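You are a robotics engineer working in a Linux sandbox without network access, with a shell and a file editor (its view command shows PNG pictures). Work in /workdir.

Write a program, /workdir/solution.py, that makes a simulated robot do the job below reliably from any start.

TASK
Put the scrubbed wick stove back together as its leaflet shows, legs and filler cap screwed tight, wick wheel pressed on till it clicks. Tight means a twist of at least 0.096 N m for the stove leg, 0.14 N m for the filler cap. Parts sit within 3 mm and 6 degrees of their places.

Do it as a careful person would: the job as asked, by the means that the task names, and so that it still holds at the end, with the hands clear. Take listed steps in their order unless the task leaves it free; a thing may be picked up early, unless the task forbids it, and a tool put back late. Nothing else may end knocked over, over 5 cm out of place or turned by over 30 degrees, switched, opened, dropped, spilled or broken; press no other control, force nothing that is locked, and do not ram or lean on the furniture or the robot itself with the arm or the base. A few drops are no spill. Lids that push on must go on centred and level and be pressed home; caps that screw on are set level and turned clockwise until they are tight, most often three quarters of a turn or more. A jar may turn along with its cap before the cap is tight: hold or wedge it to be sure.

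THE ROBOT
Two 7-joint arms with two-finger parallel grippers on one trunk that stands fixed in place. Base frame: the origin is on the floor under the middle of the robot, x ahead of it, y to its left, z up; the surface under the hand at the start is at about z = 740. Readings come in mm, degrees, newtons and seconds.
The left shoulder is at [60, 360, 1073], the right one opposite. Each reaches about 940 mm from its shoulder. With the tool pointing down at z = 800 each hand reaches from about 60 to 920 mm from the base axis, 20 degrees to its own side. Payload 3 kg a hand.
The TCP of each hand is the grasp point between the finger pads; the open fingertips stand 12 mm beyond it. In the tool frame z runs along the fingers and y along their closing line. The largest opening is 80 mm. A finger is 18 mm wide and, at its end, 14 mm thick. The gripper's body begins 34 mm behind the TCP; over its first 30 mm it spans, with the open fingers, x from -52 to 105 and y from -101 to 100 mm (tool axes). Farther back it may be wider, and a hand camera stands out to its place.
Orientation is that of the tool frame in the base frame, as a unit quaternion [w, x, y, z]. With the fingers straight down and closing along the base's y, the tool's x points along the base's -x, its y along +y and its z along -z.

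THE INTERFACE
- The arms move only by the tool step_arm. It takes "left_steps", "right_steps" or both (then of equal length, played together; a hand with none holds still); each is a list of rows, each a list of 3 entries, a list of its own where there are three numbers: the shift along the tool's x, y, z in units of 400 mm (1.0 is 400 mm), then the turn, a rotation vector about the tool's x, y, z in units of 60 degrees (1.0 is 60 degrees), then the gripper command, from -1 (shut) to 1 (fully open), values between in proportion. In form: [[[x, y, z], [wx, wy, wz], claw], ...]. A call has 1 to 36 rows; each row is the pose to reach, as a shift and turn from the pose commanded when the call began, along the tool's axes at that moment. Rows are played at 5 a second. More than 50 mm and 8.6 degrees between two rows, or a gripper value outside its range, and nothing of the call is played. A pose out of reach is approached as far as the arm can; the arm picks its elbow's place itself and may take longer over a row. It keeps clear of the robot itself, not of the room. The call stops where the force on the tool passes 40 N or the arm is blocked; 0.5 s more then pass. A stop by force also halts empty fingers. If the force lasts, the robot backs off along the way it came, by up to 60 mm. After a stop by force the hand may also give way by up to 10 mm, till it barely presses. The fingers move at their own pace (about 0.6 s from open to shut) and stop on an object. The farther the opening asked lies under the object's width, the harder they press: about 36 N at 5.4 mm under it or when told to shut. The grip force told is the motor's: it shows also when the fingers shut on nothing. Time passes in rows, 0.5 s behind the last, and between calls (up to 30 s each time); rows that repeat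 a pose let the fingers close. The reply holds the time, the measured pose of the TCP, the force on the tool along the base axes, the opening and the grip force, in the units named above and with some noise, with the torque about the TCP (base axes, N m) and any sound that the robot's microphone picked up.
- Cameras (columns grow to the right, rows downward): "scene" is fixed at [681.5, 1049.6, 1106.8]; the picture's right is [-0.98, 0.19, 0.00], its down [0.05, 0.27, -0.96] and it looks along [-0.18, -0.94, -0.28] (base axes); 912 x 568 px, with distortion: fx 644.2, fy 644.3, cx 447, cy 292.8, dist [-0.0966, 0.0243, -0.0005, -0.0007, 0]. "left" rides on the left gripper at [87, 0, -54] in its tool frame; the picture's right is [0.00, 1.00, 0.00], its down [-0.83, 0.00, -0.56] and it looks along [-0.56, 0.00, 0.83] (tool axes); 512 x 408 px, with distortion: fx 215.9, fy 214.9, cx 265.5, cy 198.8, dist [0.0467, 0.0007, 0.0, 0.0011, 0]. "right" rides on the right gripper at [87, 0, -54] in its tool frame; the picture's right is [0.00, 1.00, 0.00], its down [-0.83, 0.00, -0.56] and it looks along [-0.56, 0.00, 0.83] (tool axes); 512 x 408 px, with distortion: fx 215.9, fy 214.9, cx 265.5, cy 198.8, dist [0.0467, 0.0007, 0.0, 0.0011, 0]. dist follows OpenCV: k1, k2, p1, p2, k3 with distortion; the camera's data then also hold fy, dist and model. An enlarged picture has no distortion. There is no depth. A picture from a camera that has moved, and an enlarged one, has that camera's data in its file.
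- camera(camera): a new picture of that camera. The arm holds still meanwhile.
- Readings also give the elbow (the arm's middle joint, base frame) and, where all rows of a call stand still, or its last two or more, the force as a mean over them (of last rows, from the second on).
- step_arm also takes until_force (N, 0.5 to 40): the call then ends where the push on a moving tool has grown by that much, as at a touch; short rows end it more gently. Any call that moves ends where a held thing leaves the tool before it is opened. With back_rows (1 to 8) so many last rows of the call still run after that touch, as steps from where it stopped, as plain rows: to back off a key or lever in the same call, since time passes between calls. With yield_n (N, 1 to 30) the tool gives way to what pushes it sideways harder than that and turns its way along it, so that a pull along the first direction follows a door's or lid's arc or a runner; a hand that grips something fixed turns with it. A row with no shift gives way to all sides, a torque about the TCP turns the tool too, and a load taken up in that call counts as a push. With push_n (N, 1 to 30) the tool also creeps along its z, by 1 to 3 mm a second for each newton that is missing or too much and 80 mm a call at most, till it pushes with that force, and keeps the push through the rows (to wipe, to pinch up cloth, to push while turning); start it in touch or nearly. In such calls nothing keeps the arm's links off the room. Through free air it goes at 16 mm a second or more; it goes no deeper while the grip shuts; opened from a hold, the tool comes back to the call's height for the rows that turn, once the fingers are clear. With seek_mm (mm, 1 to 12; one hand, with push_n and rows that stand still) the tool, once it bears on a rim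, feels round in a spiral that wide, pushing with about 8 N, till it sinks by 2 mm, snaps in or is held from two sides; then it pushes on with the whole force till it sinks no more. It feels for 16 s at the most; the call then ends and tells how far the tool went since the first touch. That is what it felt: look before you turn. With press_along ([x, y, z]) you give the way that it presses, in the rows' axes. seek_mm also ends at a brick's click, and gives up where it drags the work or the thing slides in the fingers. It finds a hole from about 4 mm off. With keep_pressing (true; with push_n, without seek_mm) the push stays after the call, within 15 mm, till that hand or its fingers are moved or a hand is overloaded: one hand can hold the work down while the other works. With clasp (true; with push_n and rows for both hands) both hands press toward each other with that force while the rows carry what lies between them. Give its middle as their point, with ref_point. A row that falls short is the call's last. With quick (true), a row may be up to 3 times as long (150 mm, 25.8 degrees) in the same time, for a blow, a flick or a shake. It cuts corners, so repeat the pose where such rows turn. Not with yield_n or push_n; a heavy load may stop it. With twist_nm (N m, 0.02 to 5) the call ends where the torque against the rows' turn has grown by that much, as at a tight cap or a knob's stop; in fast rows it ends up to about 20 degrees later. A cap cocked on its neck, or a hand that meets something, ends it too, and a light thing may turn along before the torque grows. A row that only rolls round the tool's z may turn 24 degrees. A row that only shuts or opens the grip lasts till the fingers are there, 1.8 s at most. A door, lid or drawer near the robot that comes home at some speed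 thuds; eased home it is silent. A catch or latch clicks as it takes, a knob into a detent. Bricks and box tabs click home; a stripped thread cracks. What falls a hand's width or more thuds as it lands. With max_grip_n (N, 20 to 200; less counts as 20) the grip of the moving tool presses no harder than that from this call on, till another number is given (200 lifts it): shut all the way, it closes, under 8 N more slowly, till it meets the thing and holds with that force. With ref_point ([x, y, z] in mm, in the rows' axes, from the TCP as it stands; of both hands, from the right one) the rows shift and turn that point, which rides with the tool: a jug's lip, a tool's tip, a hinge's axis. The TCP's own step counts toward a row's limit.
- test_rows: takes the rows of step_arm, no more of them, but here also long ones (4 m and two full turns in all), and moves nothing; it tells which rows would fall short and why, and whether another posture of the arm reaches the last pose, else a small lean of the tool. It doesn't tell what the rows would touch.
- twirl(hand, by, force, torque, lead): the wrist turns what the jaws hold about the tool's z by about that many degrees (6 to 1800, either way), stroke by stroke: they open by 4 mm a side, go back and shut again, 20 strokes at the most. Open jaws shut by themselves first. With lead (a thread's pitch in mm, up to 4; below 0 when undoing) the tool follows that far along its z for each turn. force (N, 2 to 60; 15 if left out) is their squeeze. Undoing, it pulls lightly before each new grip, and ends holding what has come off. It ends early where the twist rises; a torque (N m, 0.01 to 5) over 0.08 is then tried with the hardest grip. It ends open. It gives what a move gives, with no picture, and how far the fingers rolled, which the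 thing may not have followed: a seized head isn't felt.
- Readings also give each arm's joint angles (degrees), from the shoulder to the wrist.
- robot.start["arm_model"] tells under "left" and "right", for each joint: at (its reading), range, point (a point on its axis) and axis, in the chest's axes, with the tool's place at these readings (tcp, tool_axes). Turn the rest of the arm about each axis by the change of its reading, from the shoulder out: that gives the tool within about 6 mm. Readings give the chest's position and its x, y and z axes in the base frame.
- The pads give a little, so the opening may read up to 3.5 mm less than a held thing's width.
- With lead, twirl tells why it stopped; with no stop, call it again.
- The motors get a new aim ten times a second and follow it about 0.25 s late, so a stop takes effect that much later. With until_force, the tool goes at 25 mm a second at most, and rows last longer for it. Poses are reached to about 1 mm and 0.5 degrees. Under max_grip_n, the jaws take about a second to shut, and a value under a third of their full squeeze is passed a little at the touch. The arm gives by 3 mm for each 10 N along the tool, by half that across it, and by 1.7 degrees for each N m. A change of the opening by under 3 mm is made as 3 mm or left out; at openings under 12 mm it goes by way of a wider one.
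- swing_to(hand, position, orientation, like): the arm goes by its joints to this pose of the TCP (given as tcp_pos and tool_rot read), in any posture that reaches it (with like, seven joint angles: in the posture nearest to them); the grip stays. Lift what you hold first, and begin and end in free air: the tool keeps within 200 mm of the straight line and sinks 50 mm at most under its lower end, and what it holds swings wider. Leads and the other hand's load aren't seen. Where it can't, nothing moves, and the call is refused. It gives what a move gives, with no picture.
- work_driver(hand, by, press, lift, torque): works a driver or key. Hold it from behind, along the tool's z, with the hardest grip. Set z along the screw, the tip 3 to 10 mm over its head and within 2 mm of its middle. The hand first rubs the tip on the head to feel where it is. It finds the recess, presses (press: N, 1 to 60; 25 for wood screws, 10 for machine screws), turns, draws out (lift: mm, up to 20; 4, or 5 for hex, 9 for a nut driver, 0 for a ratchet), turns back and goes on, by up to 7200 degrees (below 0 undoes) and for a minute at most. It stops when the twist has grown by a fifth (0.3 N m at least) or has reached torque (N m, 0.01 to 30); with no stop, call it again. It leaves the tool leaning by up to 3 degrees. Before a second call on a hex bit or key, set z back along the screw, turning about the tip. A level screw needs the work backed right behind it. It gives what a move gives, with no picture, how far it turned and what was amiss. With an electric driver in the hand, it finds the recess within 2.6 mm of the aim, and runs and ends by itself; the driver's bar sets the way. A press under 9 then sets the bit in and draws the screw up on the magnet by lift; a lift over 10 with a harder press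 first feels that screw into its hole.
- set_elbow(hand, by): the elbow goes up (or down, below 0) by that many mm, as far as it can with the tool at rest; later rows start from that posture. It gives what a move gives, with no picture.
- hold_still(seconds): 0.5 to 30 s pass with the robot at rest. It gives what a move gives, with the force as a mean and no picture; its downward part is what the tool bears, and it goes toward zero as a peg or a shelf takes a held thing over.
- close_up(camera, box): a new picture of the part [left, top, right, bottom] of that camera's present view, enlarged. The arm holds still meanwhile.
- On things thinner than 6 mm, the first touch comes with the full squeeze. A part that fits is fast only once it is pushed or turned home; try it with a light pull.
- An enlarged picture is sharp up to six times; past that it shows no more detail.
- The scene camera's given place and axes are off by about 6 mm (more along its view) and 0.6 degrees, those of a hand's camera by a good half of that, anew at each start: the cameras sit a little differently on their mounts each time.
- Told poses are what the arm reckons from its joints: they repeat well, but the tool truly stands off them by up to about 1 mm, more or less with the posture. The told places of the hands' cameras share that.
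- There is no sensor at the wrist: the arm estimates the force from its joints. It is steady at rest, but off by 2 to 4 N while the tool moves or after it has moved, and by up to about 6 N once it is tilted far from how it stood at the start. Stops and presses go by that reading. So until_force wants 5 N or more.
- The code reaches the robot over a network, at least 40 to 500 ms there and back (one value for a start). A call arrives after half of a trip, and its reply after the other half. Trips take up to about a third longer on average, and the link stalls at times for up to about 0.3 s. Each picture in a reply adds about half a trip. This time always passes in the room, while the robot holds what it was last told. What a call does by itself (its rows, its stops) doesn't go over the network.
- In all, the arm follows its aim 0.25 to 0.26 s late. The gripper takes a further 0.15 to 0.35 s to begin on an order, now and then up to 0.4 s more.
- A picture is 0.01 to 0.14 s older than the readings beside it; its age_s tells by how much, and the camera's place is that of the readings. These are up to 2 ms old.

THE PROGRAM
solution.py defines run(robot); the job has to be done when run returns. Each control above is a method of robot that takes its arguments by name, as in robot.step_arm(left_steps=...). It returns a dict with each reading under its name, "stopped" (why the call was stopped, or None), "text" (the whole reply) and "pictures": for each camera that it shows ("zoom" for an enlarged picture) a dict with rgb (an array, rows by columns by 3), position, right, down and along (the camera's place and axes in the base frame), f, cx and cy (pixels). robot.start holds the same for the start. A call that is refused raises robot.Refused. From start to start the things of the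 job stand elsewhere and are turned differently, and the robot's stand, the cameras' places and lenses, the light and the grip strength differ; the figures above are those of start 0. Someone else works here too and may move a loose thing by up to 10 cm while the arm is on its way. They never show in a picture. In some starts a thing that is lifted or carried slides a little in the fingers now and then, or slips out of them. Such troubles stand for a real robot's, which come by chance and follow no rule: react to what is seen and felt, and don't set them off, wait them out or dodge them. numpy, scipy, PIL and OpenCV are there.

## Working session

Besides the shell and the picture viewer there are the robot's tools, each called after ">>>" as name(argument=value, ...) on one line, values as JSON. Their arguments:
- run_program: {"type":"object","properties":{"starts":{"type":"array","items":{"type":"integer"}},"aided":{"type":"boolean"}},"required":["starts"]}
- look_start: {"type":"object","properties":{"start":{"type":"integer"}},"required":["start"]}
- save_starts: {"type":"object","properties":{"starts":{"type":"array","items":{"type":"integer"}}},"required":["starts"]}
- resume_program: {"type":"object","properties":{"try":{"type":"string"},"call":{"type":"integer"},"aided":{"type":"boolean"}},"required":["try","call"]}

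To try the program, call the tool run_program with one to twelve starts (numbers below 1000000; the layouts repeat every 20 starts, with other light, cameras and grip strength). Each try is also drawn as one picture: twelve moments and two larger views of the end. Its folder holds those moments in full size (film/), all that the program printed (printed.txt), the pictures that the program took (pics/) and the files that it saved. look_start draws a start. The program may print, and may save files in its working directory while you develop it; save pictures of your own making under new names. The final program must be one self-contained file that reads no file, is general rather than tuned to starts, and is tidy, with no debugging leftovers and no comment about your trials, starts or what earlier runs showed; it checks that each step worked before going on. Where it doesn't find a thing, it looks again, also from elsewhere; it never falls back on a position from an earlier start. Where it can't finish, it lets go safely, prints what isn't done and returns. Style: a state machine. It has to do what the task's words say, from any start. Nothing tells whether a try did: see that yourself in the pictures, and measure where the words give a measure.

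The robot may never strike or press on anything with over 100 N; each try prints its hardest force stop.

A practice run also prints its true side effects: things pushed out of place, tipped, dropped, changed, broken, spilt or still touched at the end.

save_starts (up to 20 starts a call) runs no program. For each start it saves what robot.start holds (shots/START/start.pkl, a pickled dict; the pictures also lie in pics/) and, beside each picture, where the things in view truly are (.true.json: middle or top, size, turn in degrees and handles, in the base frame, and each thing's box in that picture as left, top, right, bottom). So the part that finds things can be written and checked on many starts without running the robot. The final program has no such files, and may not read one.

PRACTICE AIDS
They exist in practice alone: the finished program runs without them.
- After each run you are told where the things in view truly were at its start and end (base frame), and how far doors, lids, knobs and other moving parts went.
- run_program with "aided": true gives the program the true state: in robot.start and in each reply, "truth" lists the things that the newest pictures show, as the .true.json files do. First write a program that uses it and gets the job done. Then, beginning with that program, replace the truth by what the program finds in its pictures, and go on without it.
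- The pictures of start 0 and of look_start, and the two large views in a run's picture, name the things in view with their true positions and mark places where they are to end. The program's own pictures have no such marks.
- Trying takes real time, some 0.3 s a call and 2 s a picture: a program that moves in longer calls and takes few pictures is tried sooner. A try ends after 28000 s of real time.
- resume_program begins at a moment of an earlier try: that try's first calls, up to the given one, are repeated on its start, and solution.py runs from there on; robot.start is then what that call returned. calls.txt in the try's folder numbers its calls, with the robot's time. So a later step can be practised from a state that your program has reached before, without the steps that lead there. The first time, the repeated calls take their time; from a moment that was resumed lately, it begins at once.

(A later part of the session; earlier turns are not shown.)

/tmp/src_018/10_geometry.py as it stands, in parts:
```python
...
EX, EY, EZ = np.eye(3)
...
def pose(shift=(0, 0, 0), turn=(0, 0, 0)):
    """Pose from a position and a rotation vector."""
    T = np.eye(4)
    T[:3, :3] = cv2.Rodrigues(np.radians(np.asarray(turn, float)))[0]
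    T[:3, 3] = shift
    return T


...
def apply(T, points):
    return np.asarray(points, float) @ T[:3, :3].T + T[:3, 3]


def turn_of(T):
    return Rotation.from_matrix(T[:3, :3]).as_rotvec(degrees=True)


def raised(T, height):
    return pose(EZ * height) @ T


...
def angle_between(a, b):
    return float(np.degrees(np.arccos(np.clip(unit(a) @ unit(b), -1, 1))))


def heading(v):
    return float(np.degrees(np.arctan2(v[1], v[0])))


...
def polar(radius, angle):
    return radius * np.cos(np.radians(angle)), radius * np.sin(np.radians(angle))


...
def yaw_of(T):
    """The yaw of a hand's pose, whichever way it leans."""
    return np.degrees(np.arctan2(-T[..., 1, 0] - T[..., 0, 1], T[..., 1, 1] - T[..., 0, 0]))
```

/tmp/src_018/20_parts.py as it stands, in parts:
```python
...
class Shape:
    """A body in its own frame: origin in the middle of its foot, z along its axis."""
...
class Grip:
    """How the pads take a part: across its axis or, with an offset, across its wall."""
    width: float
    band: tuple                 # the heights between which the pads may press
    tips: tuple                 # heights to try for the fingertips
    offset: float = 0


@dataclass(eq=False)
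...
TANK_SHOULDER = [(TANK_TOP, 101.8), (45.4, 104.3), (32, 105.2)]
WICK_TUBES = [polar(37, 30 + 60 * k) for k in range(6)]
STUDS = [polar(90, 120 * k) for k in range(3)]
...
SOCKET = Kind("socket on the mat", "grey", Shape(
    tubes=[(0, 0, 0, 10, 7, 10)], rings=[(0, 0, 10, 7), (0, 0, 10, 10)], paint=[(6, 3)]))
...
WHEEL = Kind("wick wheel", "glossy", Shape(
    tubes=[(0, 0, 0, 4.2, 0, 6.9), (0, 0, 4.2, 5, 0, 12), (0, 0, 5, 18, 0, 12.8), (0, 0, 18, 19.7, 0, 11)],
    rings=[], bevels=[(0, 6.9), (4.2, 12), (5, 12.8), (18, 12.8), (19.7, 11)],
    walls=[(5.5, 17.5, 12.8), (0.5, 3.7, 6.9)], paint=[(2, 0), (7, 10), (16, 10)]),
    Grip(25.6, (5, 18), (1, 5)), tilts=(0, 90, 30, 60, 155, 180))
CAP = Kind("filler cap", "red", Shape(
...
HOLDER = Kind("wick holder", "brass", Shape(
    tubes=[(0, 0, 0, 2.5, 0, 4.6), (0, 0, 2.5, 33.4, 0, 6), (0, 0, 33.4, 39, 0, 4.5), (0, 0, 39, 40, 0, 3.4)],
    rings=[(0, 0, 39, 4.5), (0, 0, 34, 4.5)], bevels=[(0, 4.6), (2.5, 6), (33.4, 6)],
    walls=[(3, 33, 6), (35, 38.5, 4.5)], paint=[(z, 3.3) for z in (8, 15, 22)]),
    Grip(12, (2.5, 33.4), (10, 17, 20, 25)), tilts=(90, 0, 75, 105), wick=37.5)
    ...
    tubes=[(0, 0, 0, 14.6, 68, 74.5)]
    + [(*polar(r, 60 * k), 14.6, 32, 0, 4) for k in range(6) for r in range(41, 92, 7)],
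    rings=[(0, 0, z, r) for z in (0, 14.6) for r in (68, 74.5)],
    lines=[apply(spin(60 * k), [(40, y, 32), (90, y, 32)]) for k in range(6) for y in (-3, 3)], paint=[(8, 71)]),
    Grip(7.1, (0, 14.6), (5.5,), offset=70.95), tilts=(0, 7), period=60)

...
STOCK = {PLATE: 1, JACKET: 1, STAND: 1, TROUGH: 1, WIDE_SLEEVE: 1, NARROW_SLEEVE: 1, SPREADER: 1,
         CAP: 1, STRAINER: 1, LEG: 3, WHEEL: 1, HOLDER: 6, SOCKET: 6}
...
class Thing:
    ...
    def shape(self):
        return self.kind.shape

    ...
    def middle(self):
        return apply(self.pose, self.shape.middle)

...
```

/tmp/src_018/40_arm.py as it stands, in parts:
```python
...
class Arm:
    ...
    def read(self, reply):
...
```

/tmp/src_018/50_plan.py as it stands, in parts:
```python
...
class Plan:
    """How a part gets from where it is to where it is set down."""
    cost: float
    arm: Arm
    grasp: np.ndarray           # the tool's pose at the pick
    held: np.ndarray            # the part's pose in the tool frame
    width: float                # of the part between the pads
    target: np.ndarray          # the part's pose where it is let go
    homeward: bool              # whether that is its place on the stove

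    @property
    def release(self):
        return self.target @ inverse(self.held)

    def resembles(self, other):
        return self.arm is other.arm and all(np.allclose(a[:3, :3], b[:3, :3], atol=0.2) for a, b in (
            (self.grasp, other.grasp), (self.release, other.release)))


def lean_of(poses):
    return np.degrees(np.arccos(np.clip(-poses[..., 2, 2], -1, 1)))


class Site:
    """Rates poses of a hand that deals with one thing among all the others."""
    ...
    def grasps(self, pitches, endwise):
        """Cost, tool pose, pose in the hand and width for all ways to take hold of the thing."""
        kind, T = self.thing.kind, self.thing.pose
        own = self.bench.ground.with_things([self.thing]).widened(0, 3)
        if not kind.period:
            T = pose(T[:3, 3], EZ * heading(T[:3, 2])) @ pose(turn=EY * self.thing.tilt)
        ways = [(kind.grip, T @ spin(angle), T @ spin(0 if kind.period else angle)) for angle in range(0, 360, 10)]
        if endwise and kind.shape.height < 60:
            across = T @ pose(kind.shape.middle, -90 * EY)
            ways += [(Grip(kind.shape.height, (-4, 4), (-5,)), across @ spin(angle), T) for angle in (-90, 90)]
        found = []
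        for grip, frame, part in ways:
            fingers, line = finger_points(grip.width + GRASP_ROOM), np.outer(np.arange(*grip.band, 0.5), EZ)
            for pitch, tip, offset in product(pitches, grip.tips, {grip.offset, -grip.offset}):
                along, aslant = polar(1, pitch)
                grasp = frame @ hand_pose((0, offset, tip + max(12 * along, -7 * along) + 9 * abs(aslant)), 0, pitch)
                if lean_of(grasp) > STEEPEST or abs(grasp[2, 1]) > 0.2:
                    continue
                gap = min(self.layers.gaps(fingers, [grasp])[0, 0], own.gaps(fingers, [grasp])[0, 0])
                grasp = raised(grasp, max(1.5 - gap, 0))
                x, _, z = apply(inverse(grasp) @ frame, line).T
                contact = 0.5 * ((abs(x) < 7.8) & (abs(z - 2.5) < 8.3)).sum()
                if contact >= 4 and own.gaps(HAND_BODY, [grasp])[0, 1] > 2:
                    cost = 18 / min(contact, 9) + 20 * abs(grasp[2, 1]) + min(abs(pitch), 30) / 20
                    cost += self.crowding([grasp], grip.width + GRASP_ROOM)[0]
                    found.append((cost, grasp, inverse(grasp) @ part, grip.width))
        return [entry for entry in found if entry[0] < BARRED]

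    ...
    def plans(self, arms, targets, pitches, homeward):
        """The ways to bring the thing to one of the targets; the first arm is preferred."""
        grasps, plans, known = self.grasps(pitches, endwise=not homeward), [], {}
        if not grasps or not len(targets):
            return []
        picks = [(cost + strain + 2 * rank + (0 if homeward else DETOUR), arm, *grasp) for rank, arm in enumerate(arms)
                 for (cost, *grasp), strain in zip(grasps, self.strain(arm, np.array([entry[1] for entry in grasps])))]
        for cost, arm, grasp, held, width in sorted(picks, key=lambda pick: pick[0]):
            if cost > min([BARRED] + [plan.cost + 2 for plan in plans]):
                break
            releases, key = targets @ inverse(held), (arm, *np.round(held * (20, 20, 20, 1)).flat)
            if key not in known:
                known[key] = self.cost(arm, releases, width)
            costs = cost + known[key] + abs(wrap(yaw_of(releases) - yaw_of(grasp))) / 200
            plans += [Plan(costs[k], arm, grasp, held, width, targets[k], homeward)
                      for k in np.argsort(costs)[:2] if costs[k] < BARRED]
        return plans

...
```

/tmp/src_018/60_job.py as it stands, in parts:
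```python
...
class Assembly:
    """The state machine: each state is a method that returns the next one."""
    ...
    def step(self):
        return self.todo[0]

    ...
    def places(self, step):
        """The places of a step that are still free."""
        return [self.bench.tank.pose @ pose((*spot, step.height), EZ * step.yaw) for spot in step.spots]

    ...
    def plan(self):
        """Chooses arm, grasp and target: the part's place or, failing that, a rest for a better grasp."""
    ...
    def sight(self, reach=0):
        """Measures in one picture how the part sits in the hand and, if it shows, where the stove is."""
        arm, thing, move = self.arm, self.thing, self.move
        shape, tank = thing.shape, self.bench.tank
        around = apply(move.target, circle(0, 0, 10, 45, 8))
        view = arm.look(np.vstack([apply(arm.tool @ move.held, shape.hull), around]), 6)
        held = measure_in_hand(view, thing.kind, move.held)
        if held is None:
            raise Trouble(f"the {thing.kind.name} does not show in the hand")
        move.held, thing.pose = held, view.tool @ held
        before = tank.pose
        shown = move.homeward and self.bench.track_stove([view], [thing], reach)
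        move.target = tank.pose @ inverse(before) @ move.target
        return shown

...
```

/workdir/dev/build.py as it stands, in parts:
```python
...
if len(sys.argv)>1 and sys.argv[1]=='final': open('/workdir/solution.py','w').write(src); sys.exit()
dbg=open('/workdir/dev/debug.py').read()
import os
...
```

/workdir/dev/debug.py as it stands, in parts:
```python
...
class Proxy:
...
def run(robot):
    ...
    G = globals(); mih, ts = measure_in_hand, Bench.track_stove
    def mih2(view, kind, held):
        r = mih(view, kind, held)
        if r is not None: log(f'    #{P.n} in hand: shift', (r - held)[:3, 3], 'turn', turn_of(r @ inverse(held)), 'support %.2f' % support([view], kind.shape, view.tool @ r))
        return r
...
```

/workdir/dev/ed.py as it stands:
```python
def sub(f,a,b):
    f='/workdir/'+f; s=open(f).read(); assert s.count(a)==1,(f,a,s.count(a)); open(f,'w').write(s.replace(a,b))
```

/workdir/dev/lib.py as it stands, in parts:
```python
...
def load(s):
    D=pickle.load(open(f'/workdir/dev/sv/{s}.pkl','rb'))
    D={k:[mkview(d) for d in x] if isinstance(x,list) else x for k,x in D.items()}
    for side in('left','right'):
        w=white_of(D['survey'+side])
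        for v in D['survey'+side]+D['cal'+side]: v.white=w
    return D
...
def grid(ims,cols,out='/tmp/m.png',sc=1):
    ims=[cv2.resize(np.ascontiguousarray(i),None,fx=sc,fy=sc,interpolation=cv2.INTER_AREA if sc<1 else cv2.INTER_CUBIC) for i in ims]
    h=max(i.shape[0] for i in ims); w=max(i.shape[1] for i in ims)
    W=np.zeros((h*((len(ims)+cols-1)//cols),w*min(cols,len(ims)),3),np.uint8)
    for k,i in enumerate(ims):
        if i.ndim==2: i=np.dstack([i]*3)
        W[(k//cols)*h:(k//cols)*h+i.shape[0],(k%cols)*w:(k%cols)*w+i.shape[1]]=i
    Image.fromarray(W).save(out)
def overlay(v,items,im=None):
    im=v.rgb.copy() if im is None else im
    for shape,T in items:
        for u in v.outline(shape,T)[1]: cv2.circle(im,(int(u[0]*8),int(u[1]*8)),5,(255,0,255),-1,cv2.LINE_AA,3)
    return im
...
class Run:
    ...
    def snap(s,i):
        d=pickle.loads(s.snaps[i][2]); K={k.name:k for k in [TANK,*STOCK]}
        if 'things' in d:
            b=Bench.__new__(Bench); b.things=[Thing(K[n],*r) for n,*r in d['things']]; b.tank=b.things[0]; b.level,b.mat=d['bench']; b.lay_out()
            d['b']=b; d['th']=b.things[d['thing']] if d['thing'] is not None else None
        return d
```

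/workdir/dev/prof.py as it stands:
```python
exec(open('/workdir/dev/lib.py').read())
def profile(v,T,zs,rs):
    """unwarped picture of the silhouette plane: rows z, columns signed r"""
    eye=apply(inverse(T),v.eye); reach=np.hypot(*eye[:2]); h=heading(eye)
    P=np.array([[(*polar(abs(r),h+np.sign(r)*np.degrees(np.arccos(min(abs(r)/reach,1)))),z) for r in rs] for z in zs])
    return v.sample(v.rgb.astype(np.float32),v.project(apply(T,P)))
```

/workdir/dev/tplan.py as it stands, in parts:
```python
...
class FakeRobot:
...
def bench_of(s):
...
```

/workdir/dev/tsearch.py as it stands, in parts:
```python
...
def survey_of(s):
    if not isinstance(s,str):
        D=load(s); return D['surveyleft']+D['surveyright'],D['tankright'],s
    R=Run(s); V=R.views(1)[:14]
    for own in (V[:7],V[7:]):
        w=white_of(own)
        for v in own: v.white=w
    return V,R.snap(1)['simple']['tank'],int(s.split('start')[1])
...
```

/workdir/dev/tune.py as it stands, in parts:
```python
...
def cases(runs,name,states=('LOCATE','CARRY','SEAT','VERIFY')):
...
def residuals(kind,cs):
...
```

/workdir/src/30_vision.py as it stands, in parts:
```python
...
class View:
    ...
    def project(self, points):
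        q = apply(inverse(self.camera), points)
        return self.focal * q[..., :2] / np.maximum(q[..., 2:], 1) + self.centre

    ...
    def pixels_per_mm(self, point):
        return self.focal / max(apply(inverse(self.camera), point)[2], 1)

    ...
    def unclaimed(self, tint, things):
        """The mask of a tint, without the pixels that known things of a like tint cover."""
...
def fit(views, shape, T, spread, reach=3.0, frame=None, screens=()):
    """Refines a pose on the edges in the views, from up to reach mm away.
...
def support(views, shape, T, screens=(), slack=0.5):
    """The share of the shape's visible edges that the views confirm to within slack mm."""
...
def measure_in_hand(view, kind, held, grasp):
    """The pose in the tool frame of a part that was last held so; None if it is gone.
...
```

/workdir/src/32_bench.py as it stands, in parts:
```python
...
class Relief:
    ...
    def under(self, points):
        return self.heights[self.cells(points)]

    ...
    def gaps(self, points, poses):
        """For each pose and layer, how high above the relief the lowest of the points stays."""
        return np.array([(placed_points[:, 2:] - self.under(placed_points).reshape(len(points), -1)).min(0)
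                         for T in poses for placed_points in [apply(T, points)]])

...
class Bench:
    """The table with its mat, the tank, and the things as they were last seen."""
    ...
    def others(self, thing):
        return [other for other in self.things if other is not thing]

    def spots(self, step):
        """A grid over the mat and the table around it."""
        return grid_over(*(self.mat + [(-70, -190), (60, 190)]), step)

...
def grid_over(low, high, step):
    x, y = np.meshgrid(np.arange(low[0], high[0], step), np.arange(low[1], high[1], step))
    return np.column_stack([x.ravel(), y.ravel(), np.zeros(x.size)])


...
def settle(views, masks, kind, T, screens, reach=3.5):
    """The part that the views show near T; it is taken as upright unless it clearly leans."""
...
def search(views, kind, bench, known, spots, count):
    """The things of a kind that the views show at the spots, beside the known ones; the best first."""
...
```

```bash
cd /workdir && cat > /tmp/w1.py <<'E'
sys_argv=__import__('sys').argv[1:]; __import__('sys').argv=['x']
exec(open('/workdir/dev/tune.py').read())
def mk(top=19.2,rt=10.5,zc=17.3,r=12.6,zb=5.2,zs=4.2,rs=11.6,rh=6.9,inner=False):
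    return Shape(tubes=[(0,0,0,zs,0,rh),(0,0,zs,zb,0,rs),(0,0,zb,zc,0,r),(0,0,zc,top,0,rt)],rings=[(0,0,top,rt),(0,0,0,3.0),(0,0,0,rh)],bevels=[(zs,rs),(zb,r),(zc,r)],
       walls=[(zb+.5,zc-.5,r),(.5,zs-.5,rh)],paint=[(2,0),(7,10),(16,10)])
cs=cases(['016_start0','016_start4']+[f'018_start{n}' for n in (100,101,103,105,107,108)],'wick wheel',('LOCATE','VERIFY'))
cs=[c for c in cs if not (c[0]=='018_start103' and c[1]==11)]
print([(c[0],c[1]) for c in cs])
WHEEL.shape=eval(sys_argv[0]); residuals(WHEEL,cs)
ims=[]
for run,i,st,vs,T,scr,d in cs:
    T=fit(vs,WHEEL.shape,T,(2,2,1.5,4,4,0),1.5,screens=scr); print(run,i,st,'%.2f'%support(vs,WHEEL.shape,T,scr,.9),'%.2f'%support(vs,WHEEL.shape,T,scr,.5),round(angle_between(T[:3,2],EZ)),d['b'].ground.gaps(WHEEL.shape.hull,[T]).round(1))
    if st=='LOCATE':
      for v in vs:
        mid=apply(T,WHEEL.shape.middle); c=v.project(mid).astype(int); w=int(v.pixels_per_mm(mid)*18)
        g=((v.rgb/255.)**.55*255).astype(np.uint8)
        ims+=[cv2.resize(overlay(v,[(WHEEL.shape,T)],g)[max(c[1]-w,0):c[1]+w,max(c[0]-w,0):c[0]+w],(370,370),interpolation=cv2.INTER_CUBIC)]
grid(ims,4)
E
python /tmp/w1.py "mk()"
```

```text
[('016_start0', 11), ('016_start0', 18), ('016_start4', 11), ('016_start4', 18), ('018_start100', 11), ('018_start100', 18), ('018_start101', 11), ('018_start101', 18), ('018_start103', 17), ('018_start103', 24), ('018_start105', 11), ('018_start105', 18), ('018_start107', 11), ('018_start107', 18), ('018_start108', 11), ('018_start108', 18)]
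('ring', 0, 3.0) n 78 dr 0.40 dz 0.01 good 1.00
('ring', 0, 6.9) n 153 dr 0.03 dz 0.07 good 0.91
('ring', 4.2, 11.6) n 126 dr 0.25 dz -0.03 good 0.68
('ring', 5.2, 12.6) n 689 dr 0.09 dz -0.15 good 0.77
('ring', 17.3, 12.6) n 829 dr 0.10 dz -0.19 good 0.91
('ring', 19.2, 10.5) n 1252 dr 0.27 dz 0.03 good 0.55
('wall', 0.5, 6.9) n 36 dr -0.17 dz -0.00 good 0.97
('wall', 5.7, 12.6) n 372 dr 0.03 dz -0.00 good 0.94
016_start0 11 LOCATE 0.97 0.92 89 [[-0.8]]
016_start0 18 VERIFY 0.78 0.68 4 [[54.8]]
016_start4 11 LOCATE 0.91 0.71 20 [[0.9]]
016_start4 18 VERIFY 0.88 0.79 2 [[57.2]]
018_start100 11 LOCATE 0.98 0.91 89 [[-0.1]]
018_start100 18 VERIFY 0.89 0.80 2 [[56.1]]
018_start101 11 LOCATE 0.83 0.75 5 [[-1.2]]
018_start101 18 VERIFY 0.90 0.81 2 [[56.1]]
018_start103 17 LOCATE 0.84 0.74 3 [[-0.2]]
018_start103 24 VERIFY 0.83 0.76 3 [[56.]]
018_start105 11 LOCATE 0.98 0.91 89 [[-0.6]]
018_start105 18 VERIFY 0.86 0.76 3 [[56.3]]
018_start107 11 LOCATE 0.89 0.77 22 [[0.2]]
018_start107 18 VERIFY 0.78 0.71 2 [[55.5]]
018_start108 11 LOCATE 0.89 0.73 23 [[-0.4]]
018_start108 18 VERIFY 0.82 0.73 2 [[56.2]]
```

View /tmp/m.png

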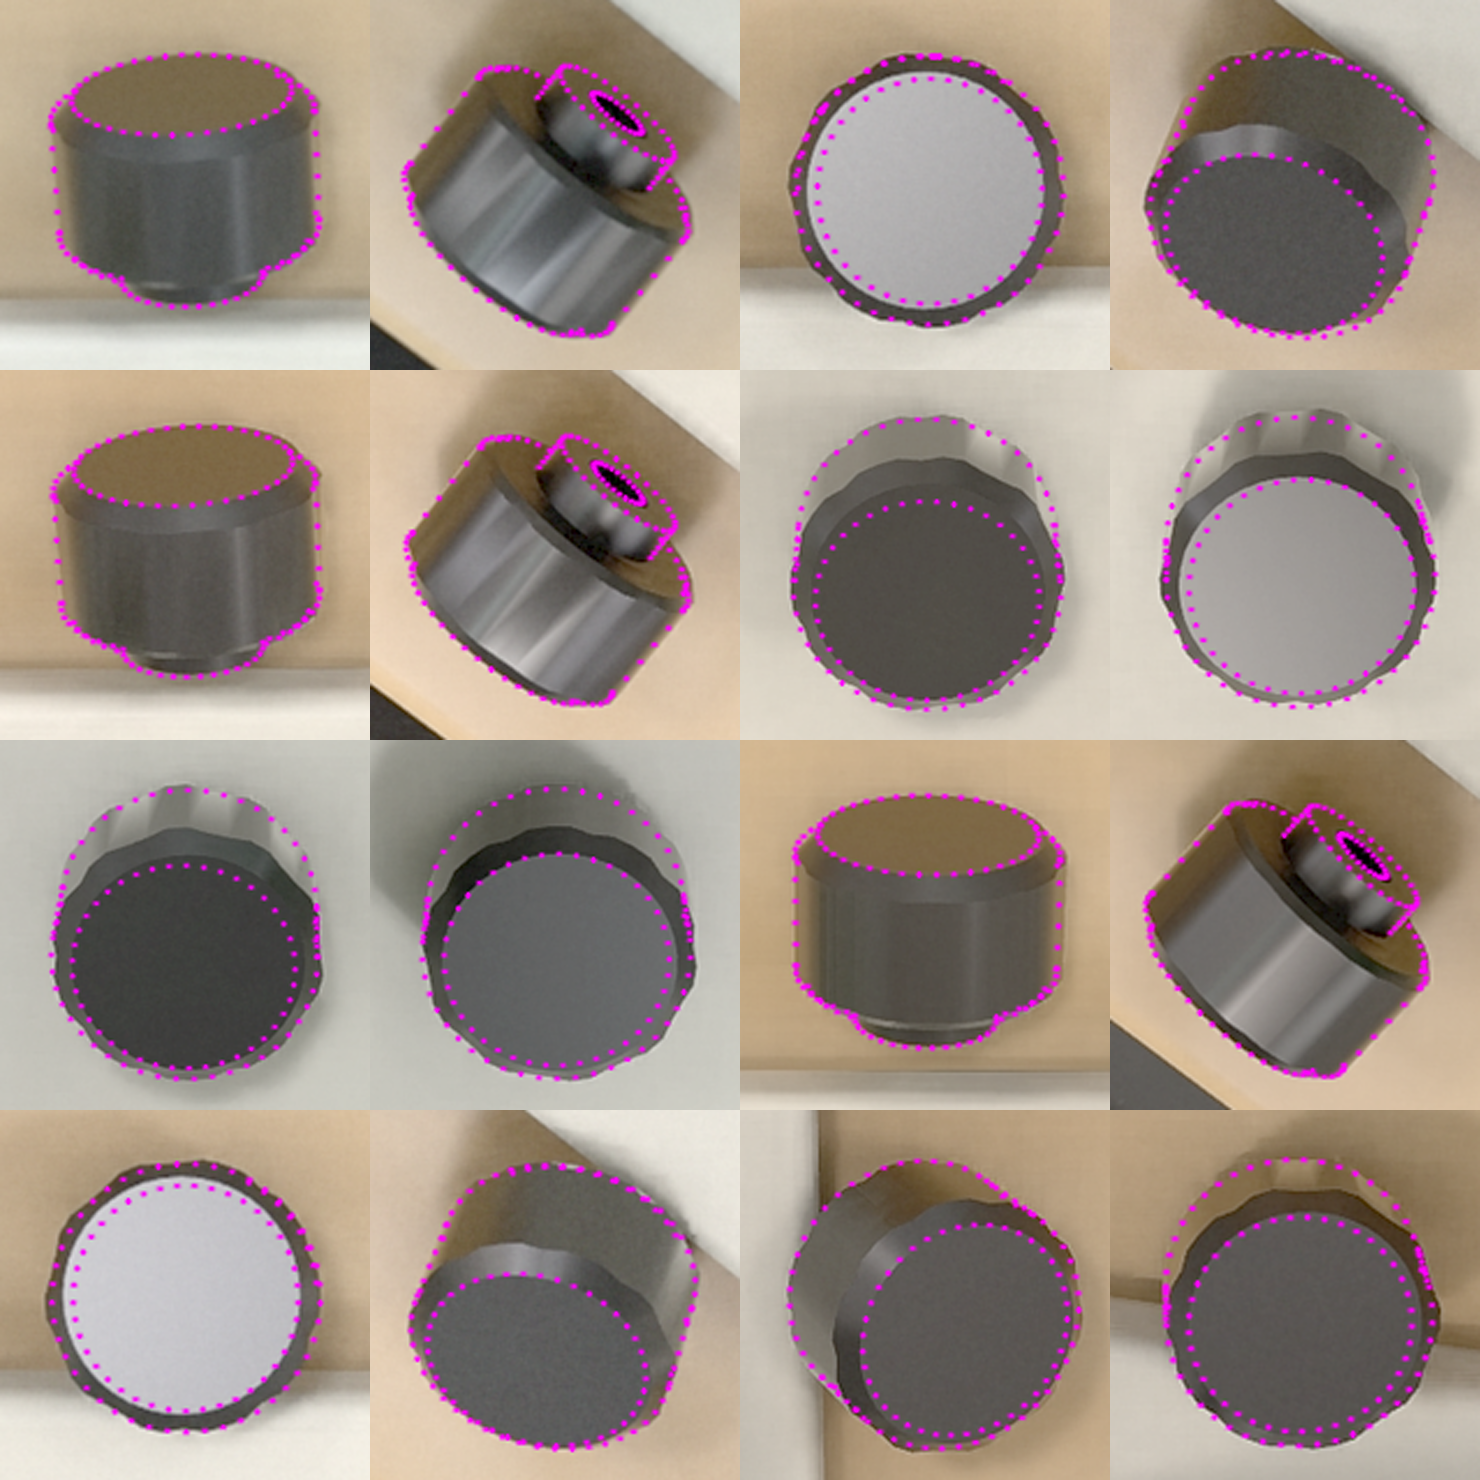

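```bash
cd /workdir && python /tmp/w1.py "mk(top=19.0,rt=11.2,zc=17.0,r=12.7,zb=5.1,rs=11.8)"
```

```text
[('016_start0', 11), ('016_start0', 18), ('016_start4', 11), ('016_start4', 18), ('018_start100', 11), ('018_start100', 18), ('018_start101', 11), ('018_start101', 18), ('018_start103', 17), ('018_start103', 24), ('018_start105', 11), ('018_start105', 18), ('018_start107', 11), ('018_start107', 18), ('018_start108', 11), ('018_start108', 18)]
('ring', 0, 3.0) n 78 dr 0.32 dz 0.05 good 0.96
('ring', 0, 6.9) n 153 dr 0.01 dz 0.03 good 0.93
('ring', 4.2, 11.8) n 138 dr 0.18 dz -0.01 good 0.78
('ring', 5.1, 12.7) n 697 dr 0.01 dz -0.19 good 0.84
('ring', 17.0, 12.7) n 818 dr 0.06 dz -0.02 good 0.98
('ring', 19.0, 11.2) n 1284 dr -0.06 dz 0.11 good 0.72
('wall', 0.5, 6.9) n 40 dr -0.07 dz -0.00 good 0.80
('wall', 5.6, 12.7) n 384 dr -0.02 dz -0.00 good 0.96
016_start0 11 LOCATE 0.97 0.91 90 [[-1.1]]
016_start0 18 VERIFY 0.84 0.83 1 [[54.8]]
016_start4 11 LOCATE 0.90 0.85 18 [[0.3]]
016_start4 18 VERIFY 0.92 0.86 1 [[57.9]]
018_start100 11 LOCATE 0.96 0.92 91 [[-0.5]]
018_start100 18 VERIFY 0.94 0.94 1 [[56.1]]
018_start101 11 LOCATE 0.89 0.88 1 [[-1.1]]
018_start101 18 VERIFY 0.92 0.91 2 [[56.1]]
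018_start103 17 LOCATE 0.88 0.85 1 [[-0.2]]
018_start103 24 VERIFY 0.90 0.86 1 [[56.]]
018_start105 11 LOCATE 0.99 0.96 91 [[-1.]]
018_start105 18 VERIFY 0.91 0.89 1 [[56.2]]
018_start107 11 LOCATE 0.91 0.92 20 [[-0.5]]
018_start107 18 VERIFY 0.83 0.77 0 [[55.9]]
018_start108 11 LOCATE 0.88 0.90 24 [[-0.1]]
018_start108 18 VERIFY 0.86 0.84 1 [[56.5]]
```

```bash
cd /workdir && python - <<'E'
exec(open('dev/ed.py').read())
sub('src/20_parts.py','''    tubes=[(0, 0, 0, 4.2, 0, 6.9), (0, 0, 4.2, 5, 0, 12), (0, 0, 5, 18, 0, 12.8), (0, 0, 18, 19.7, 0, 11)],
    rings=[], bevels=[(0, 6.9), (4.2, 12), (5, 12.8), (18, 12.8), (19.7, 11)],
    walls=[(5.5, 17.5, 12.8), (0.5, 3.7, 6.9)], paint=[(2, 0), (7, 10), (16, 10)]),
    Grip(25.6, (5, 18), (1, 5)),''','''    tubes=[(0, 0, 0, 4.2, 0, 6.9), (0, 0, 4.2, 4.9, 0, 12), (0, 0, 4.9, 17, 0, 12.7), (0, 0, 17, 19.1, 0, 11.15)],
    rings=[(0, 0, 0, 3.3), (0, 0, 0, 6.9), (0, 0, 19.1, 11.15)], bevels=[(4.2, 12), (4.9, 12.7), (17, 12.7)],
    walls=[(5.4, 16.5, 12.7), (0.5, 3.7, 6.9)], paint=[(2, 0), (7, 10), (16, 10)]),
    Grip(25.6, (5, 17), (1, 5)),''')
E
cat > /tmp/w2.py <<'E'
exec(open('/workdir/dev/lib.py').read())
for run in ['016_start0','016_start4']+[f'018_start{n}' for n in (100,101,103,105,107,108)]:
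    R=Run(run)
    for i,(n,name,_) in enumerate(R.snaps[:-1]):
        d0=R.snap(i) if name in('LOCATE','CARRY','SEAT') else None
        if not d0 or d0['th'].kind is not WHEEL: continue
        th=d0['th']; b=d0['b']; vs=R.views(i); others=b.others(th)
        if name=='LOCATE':
            masks=[v.unclaimed(th.kind.tint,others) for v in vs]
            found=[settle(vs,masks,th.kind,th.pose,others)]+search(vs,th.kind,b,others,grid_over(th.middle-24,th.middle+24,2),1)
            print(run,i,[(f.middle.round(1),round(f.tilt),round(f.likeness,2)) for f in found[:3]])
        elif vs:
            v=vs[0]; h0=d0['move']['held']; r=measure_in_hand(v,th.kind,h0,d0['move']['grasp'])
            print('    ',name,(r-h0)[:3,3],turn_of(r@inverse(h0)),'%.2f'%support([v],th.shape,v.tool@r))
E
cat > /tmp/w3.py <<'E'
import sys; L=sys.argv[1]; sys.argv=['x','[]']
exec(open('/workdir/dev/tsearch.py').read())
K={k.name:k for k in STOCK}
for s in eval(L):
    views,tank,n=survey_of(s); b=Bench(tank,views)
    if not os.path.exists(f'/tmp/all{s}.pkl'): print(s,'none'); continue
    al=[Thing(K[n],T,l) for n,T,l in pickle.load(open(f'/tmp/all{s}.pkl','rb'))]
    b.things+=[t for t in al if t.kind not in (WHEEL,HOLDER,SOCKET)]; old=[t for t in al if t.kind is WHEEL][0]
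    f=search(views,WHEEL,b,b.things,b.spots(2.5),1)
    print(s,'old',old.middle.round(),round(old.tilt),round(old.likeness,2),'new',[(t.middle.round(),round(t.tilt),round(t.likeness,2)) for t in f[:2]])
E
ls /tmp/all*.pkl dev/sv; python /tmp/w2.py > /tmp/o1 & python /tmp/w3.py "[21,23,27,28,30,32,35,39]+[f'018_start{n}' for n in (100,101,103,105,107,108)]" > /tmp/o2; wait; cat /tmp/o1 /tmp/o2
```

```text
/tmp/all016_start4.pkl
/tmp/all017_start0.pkl
/tmp/all017_start5.pkl
/tmp/all017_start8.pkl
/tmp/all21.pkl
/tmp/all23.pkl
/tmp/all27.pkl
/tmp/all28.pkl
/tmp/all30.pkl
/tmp/all32.pkl
/tmp/all35.pkl
/tmp/all39.pkl

dev/sv:
0.pkl
10.pkl
11.pkl
12.pkl
13.pkl
14.pkl
15.pkl
16.pkl
17.pkl
18.pkl
19.pkl
2.pkl
21.pkl
23.pkl
27.pkl
28.pkl
3.pkl
30.pkl
32.pkl
35.pkl
39.pkl
4.pkl
5.pkl
6.pkl
7.pkl
8.pkl
9.pkl
016_start0 11 [(array([423.2, 249.9, 752. ]), 90, 0.86), (array([423.2, 249.9, 752. ]), 90, 0.86)]
     CARRY [ 0.46 -0.69 -0.5 ] [ 0.97  2.1  -0.  ] 0.96
     SEAT [-0.48 -0.04  1.  ] [ 0.09 -1.76 -0.  ] 0.93
016_start4 11 [(array([477.5, 291.1, 751.5]), 18, 0.7), (array([477.9, 291.5, 752.5]), 23, 0.83)]
     CARRY [ 0.21 -0.7  -0.46] [ 0.74 -0.2   0.  ] 0.62
     SEAT [ 0.52 -0.31 -0.62] [ 0.28 -0.02  0.  ] 0.72
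018_start100 11 [(array([423.8, 249.4, 752.5]), 90, 0.85), (array([423.8, 249.4, 752.5]), 90, 0.85)]
     CARRY [0.45 0.24 0.82] [-0.1   0.02  0.  ] 0.94
     SEAT [-0.39  0.11  0.32] [-0.02 -0.09  0.  ] 0.94
018_start101 11 [(array([443.3, 179.8, 757.8]), 0, 0.82), (array([443.3, 179.8, 758. ]), 0, 0.84)]
     CARRY [-0.34  0.31  0.21] [-0.25  0.86 -0.  ] 0.81
     SEAT [-0.41 -0.02  0.49] [0.01 1.17 0.  ] 0.84
018_start103 11 [(array([325.3, 277.1, 752.4]), 89, 0.58), (array([327.2, 278.5, 751.1]), 19, 0.73)]
     CARRY [-0.6  -0.18  0.17] [ 0.09 -0.5  -0.  ] 0.43
     SEAT [-0.09  0.07  0.33] [-0.16 -0.12 -0.  ] 0.40
018_start103 17 [(array([ 512.4, -254.5,  764.3]), 92, 0.66), (array([ 511.1, -254.3,  759.5]), 0, 0.88)]
     CARRY [-0.06  0.19  0.08] [ 0.14  0.8  -0.  ] 0.99
     SEAT [-0.31  0.03 -0.19] [ 0.28 -1.24 -0.  ] 0.99
018_start105 11 [(array([470.8, 173.1, 752.2]), 90, 0.85), (array([470.8, 173.1, 752.2]), 91, 0.86)]
     CARRY [-0.01 -0.09 -0.09] [-0.01 -0.11  0.  ] 0.98
     SEAT [ 0.15  0.02 -0.45] [-0.14  0.42  0.  ] 0.99
018_start107 11 [(array([378.9, 261.6, 750.2]), 19, 0.68), (array([379.4, 261.9, 751.3]), 25, 0.78)]
     CARRY [-0.2  -0.02 -0.07] [-0.06 -1.35 -0.  ] 0.86
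     SEAT [-0.12 -0.1  -0.27] [ 0.18 -0.84  0.  ] 0.77
018_start108 11 [(array([479.1, 396.1, 750.9]), 23, 0.75), (array([479.2, 396.1, 750.8]), 22, 0.75)]
     CARRY [-0.38 -0.83  0.49] [ 1.02  0.98 -0.  ] 0.98
     SEAT [-0.76 -0.44  0.26] [ 0.56 -1.26 -0.  ] 0.97
21 old [444. 181. 759.] 0 0.87 new [(array([444., 181., 760.]), 0, 0.84), (array([289.,  53., 750.]), 0, 0.31)]
23 old [327. 278. 750.] 12 0.75 new [(array([327., 278., 750.]), 17, 0.76), (array([288., 216., 750.]), 0, 0.36)]
27 old [378. 261. 752.] 91 0.73 new [(array([378., 262., 751.]), 26, 0.83), (array([705., -57., 761.]), 31, 0.41)]
28 old [478. 398. 749.] 0 0.83 new [(array([478., 398., 749.]), 0, 0.79), (array([669., 102., 759.]), 0, 0.33)]
30 old [540. 373. 760.] 0 0.85 new [(array([540., 373., 761.]), 0, 0.81), (array([ 389., -151.,  750.]), 6, 0.23)]
32 old [587. 179. 761.] 23 0.7 new [(array([587., 177., 762.]), 12, 0.56), (array([727., 105., 762.]), 28, 0.4)]
35 old [354. 416. 752.] 90 0.87 new [(array([354., 416., 752.]), 90, 0.81), (array([617., -85., 763.]), 91, 0.43)]
39 old [318. 162. 752.] 90 0.81 new [(array([318., 162., 752.]), 90, 0.83), (array([288., 208., 753.]), 84, 0.43)]
018_start100 none
018_start101 none
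018_start103 none
018_start105 none
018_start107 none
018_start108 none
```

```bash
cd /workdir && python - <<'E'
exec(open('dev/ed.py').read())
sub('src/20_parts.py','''    offset: float = 0
''','''    offset: float = 0
    angles: range = range(0, 360, 10)   # of the hand about the part's axis
''')
sub('src/20_parts.py','''    + [(*polar(r, 60 * k), 14.6, 32, 0, 4) for k in range(6) for r in range(41, 92, 7)],''','''    + [(*polar(r, 60 * k), 14.6, 32, 0, 3.2) for k in range(6) for r in np.linspace(43.5, 87.5, 9)],''')
sub('src/20_parts.py','''    Grip(7.1, (0, 14.6), (5.5,), offset=70.95), tilts=(0, 7), period=60)''','''    Grip(50.4, (27, 32), (16,), offset=65.5, angles=range(30, 360, 60)), tilts=(0, 7), period=60)''')
sub('src/20_parts.py','''    """How the pads take a part: across its axis or, with an offset, across its wall."""''','''    """How the pads take a part: across its axis or, with an offset, across its wall or along a rib."""''')
sub('src/20_parts.py','''WICK_TUBES = [polar(37, 30 + 60 * k) for k in range(6)]''','''WICK_TUBES = [polar(37, angle) for angle in (210, 150, 330, 30, 270, 90)]     # the handiest for a leaning hand last''')
sub('src/50_plan.py','''for angle in range(0, 360, 10)]
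        if endwise''','''for angle in kind.grip.angles]
        if endwise''')
sub('src/50_plan.py','''    target: np.ndarray          # the part's pose where it is let go
''','''    origin: np.ndarray          # the part's pose where it is taken
    target: np.ndarray          # and where it is let go
''')
sub('src/50_plan.py','''Plan(costs[k], arm, grasp, held, width, targets[k], homeward)''','''Plan(costs[k], arm, grasp, held, width, grasp @ held, targets[k], homeward)''')
sub('src/60_job.py','''measure_in_hand(view, thing.kind, move.held)''','''measure_in_hand(view, thing.kind, move.held, move.grasp)''')
sub('dev/debug.py','''    def mih2(view, kind, held):
        r = mih(view, kind, held)''','''    def mih2(view, kind, held, grasp):
        r = mih(view, kind, held, grasp)''')
E
cat > dev/tlie.py <<'E'
# synthetic: a part lying at random near the mat's edge / on it; does the planner bring it home?
import sys; ARGS=sys.argv[1:]; sys.argv=['x','[]']
exec(open('/workdir/dev/tplan.py').read())
K={k.name:k for k in STOCK}
kind=K[ARGS[0]]; tilt=float(ARGS[1]); rng=np.random.default_rng(int(ARGS[3]) if len(ARGS)>3 else 0)
for s in eval(ARGS[2]):
    b,n=bench_of(s); tank=b.tank.pose
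    A=Assembly(FakeRobot(n)); A.bench=b; A.tank=tank
    for a in A.arms: a.can_follow=lambda g:True
    A.use=lambda arm:setattr(A,'arm',arm)
    while A.step.kind is not kind:
        for T,th in zip(A.places(A.step),[t for t in b.things if t.kind is A.step.kind]): th.pose,th.seated=T,True
        del A.todo[0]
    same=[t for t in b.things if t.kind is kind]; th=same[-1]
    for T,t in zip(A.places(A.step),same[:-1]): t.pose,t.seated=T,True; del A.step.spots[0]
    home=th.middle
    for trial in range(3):
        site=Site(b,th)
        for _ in range(200):
            T=pose(home+rng.uniform(-60,60,3),EZ*rng.uniform(0,360))@pose(turn=EY*tilt)@pose(-kind.shape.middle)
            pts=apply(T,kind.shape.hull); g=site.relief.under(apply(T,kind.shape.surface))
            if np.ptp(g)<1 and g.max()<b.level+1 and T[0,3]>b.mat[0,0]-50: break
        th.pose=raised(T,g.max()-pts[:,2].min()); out=f'{s} {th.middle.round()} h{heading(T[:3,2]):4.0f}:'; t0=time.time()
        A.thing=th; A.troubles=0; A.arm=A.arms[int(th.middle[1]<tank[1,3]-30)]
        for loop in range(4):
            A.site=Site(b,th)
            try: st=A.plan()
            except Trouble as e: out+=' !!! NO WAY'; break
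            m=A.move; out+=f' [{m.arm.side[0]} c{m.cost:.0f} yaw {yaw_of(m.grasp):.0f}>{yaw_of(m.release):.0f} lean {lean_of(m.grasp):.0f}>{lean_of(m.release):.0f}'+(' HOME]' if m.homeward else f' rest {m.target[:3,3].round()} t{angle_between(m.target[:3,2],EZ):.0f}]')
            if m.homeward: break
            th.pose=m.target
        else: out+=' !!! LOOP'
        print(out,'%.0fs'%(time.time()-t0),flush=True)
E
python dev/tlie.py "wick holder" 90 "[21,23,27,28]" > /tmp/o1 & python dev/tlie.py "filler cap" 90 "[21,23]" >/tmp/o2;  python dev/tlie.py "leg" 90 "[21,23]" >>/tmp/o2; wait; cat /tmp/o1 /tmp/o2
```

```text
21 [419. 393. 746.] h -97: [l c15 yaw -97>-100 lean 0>0 rest [594. 276. 757.] t90] [l c12 yaw -100>-120 lean 45>45 HOME] 1s
21 [387. 396. 746.] h   1: [l c16 yaw 1>-120 lean 45>45 HOME] 0s
21 [424. 287. 756.] h  63: !!! NO WAY 1s
23 [416. 129. 756.] h 152: [l c22 yaw -28>-20 lean 0>0 rest [ 529. -272.  756.] t90] [l c16 yaw -20>-20 lean 0>0 rest [ 529. -272.  756.] t90] [l c16 yaw -20>-20 lean 0>0 rest [ 529. -272.  756.] t90] [l c16 yaw -20>-20 lean 0>0 rest [ 529. -272.  756.] t90] !!! LOOP 5s
23 [316.  79. 746.] h-127: !!! NO WAY 1s
23 [371. 171. 756.] h 129: !!! NO WAY 1s
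27 [364. 225. 746.] h-136: [l c14 yaw -136>-120 lean 45>45 HOME] 0s
27 [366. 142. 746.] h-151: [l c13 yaw -151>-120 lean 45>45 HOME] 1s
27 [361. 131. 746.] h -26: [l c20 yaw -26>-120 lean 30>60 HOME] 1s
28 [364. 202. 746.] h -64: [l c26 yaw 26>10 lean 15>15 rest [627. 287. 756.] t90] [l c11 yaw -80>-120 lean 45>45 HOME] 1s
28 [377. 114. 746.] h  81: !!! NO WAY 1s
28 [361. 120. 746.] h-161: [l c13 yaw -161>-120 lean 45>45 HOME] 0s
21 [ 446. -511.  766.] h   6: [r c13 yaw 96>30 lean 0>0 rest [525.  86. 766.] t90] [r c12 yaw 30>30 lean 0>0 rest [525.  86. 766.] t90] [r c12 yaw 30>30 lean 0>0 rest [525.  86. 766.] t90] [r c12 yaw 30>30 lean 0>0 rest [525.  86. 766.] t90] !!! LOOP 3s
21 [ 467. -434.  766.] h -97: [r c13 yaw -7>30 lean 0>0 rest [525.  86. 766.] t90] [r c12 yaw 30>30 lean 0>0 rest [525.  86. 766.] t90] [r c12 yaw 30>30 lean 0>0 rest [525.  86. 766.] t90] [r c12 yaw 30>30 lean 0>0 rest [525.  86. 766.] t90] !!! LOOP 3s
21 [ 435. -431.  766.] h   1: [r c14 yaw 91>30 lean 0>0 rest [525.  86. 766.] t90] [r c12 yaw 30>30 lean 0>0 rest [525.  86. 766.] t90] [r c12 yaw 30>30 lean 0>0 rest [525.  86. 766.] t90] [r c12 yaw 30>30 lean 0>0 rest [525.  86. 766.] t90] !!! LOOP 3s
23 [ 385. -567.  755.] h  63: [r c18 yaw -117>-60 lean 0>0 rest [ 486. -405.  766.] t90] [r c13 yaw 30>50 lean 0>0 rest [ 519. -283.  766.] t90] [r c13 yaw 50>50 lean 0>0 rest [ 529. -303.  766.] t90] [r c13 yaw 50>50 lean 0>0 rest [ 529. -303.  766.] t90] !!! LOOP 3s
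23 [ 286. -556.  755.] h-127: [r c18 yaw 53>-0 lean 30>30 rest [ 492. -395.  766.] t90] [r c14 yaw 90>50 lean 0>0 rest [ 519. -283.  766.] t90] [r c13 yaw 50>50 lean 0>0 rest [ 529. -303.  766.] t90] [r c13 yaw 50>50 lean 0>0 rest [ 529. -303.  766.] t90] !!! LOOP 3s
23 [ 356. -525.  755.] h  -7: [r c15 yaw -7>-0 lean 15>15 rest [ 468. -395.  766.] t90] [r c14 yaw 90>50 lean 0>0 rest [ 501. -267.  766.] t90] [r c13 yaw 50>50 lean 0>0 rest [ 511. -287.  766.] t90] [r c13 yaw 50>50 lean 0>0 rest [ 511. -287.  766.] t90] !!! LOOP 3s
21 [433. 250. 759.] h -97: [l c21 yaw -97>-120 lean 30>60 rest [591. 256. 751.] t0] [l c2 yaw -30>-30 lean 0>0 HOME] 0s
21 [439. 206. 759.] h 152: [r c22 yaw 152>140 lean 45>45 rest [511. 106. 751.] t0] [r c4 yaw 40>40 lean 0>0 HOME] 0s
21 [418. 219. 759.] h 140: [r c22 yaw 140>140 lean 45>45 rest [511. 106. 751.] t0] [r c4 yaw 40>40 lean 0>0 HOME] 0s
23 [393. 297. 759.] h 129: [l c23 yaw 129>160 lean 45>45 rest [510. 115. 750.] t0] [l c3 yaw -20>-20 lean 0>0 HOME] 1s
23 [431. 257. 759.] h 149: [r c23 yaw 149>160 lean 45>45 rest [510. 115. 750.] t0] [r c3 yaw 20>20 lean 0>0 HOME] 0s
23 [432. 265. 759.] h 133: [l c24 yaw -47>-20 lean 30>60 rest [420. 275. 750.] t0] [l c4 yaw -60>-60 lean 0>0 HOME] 0s
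```

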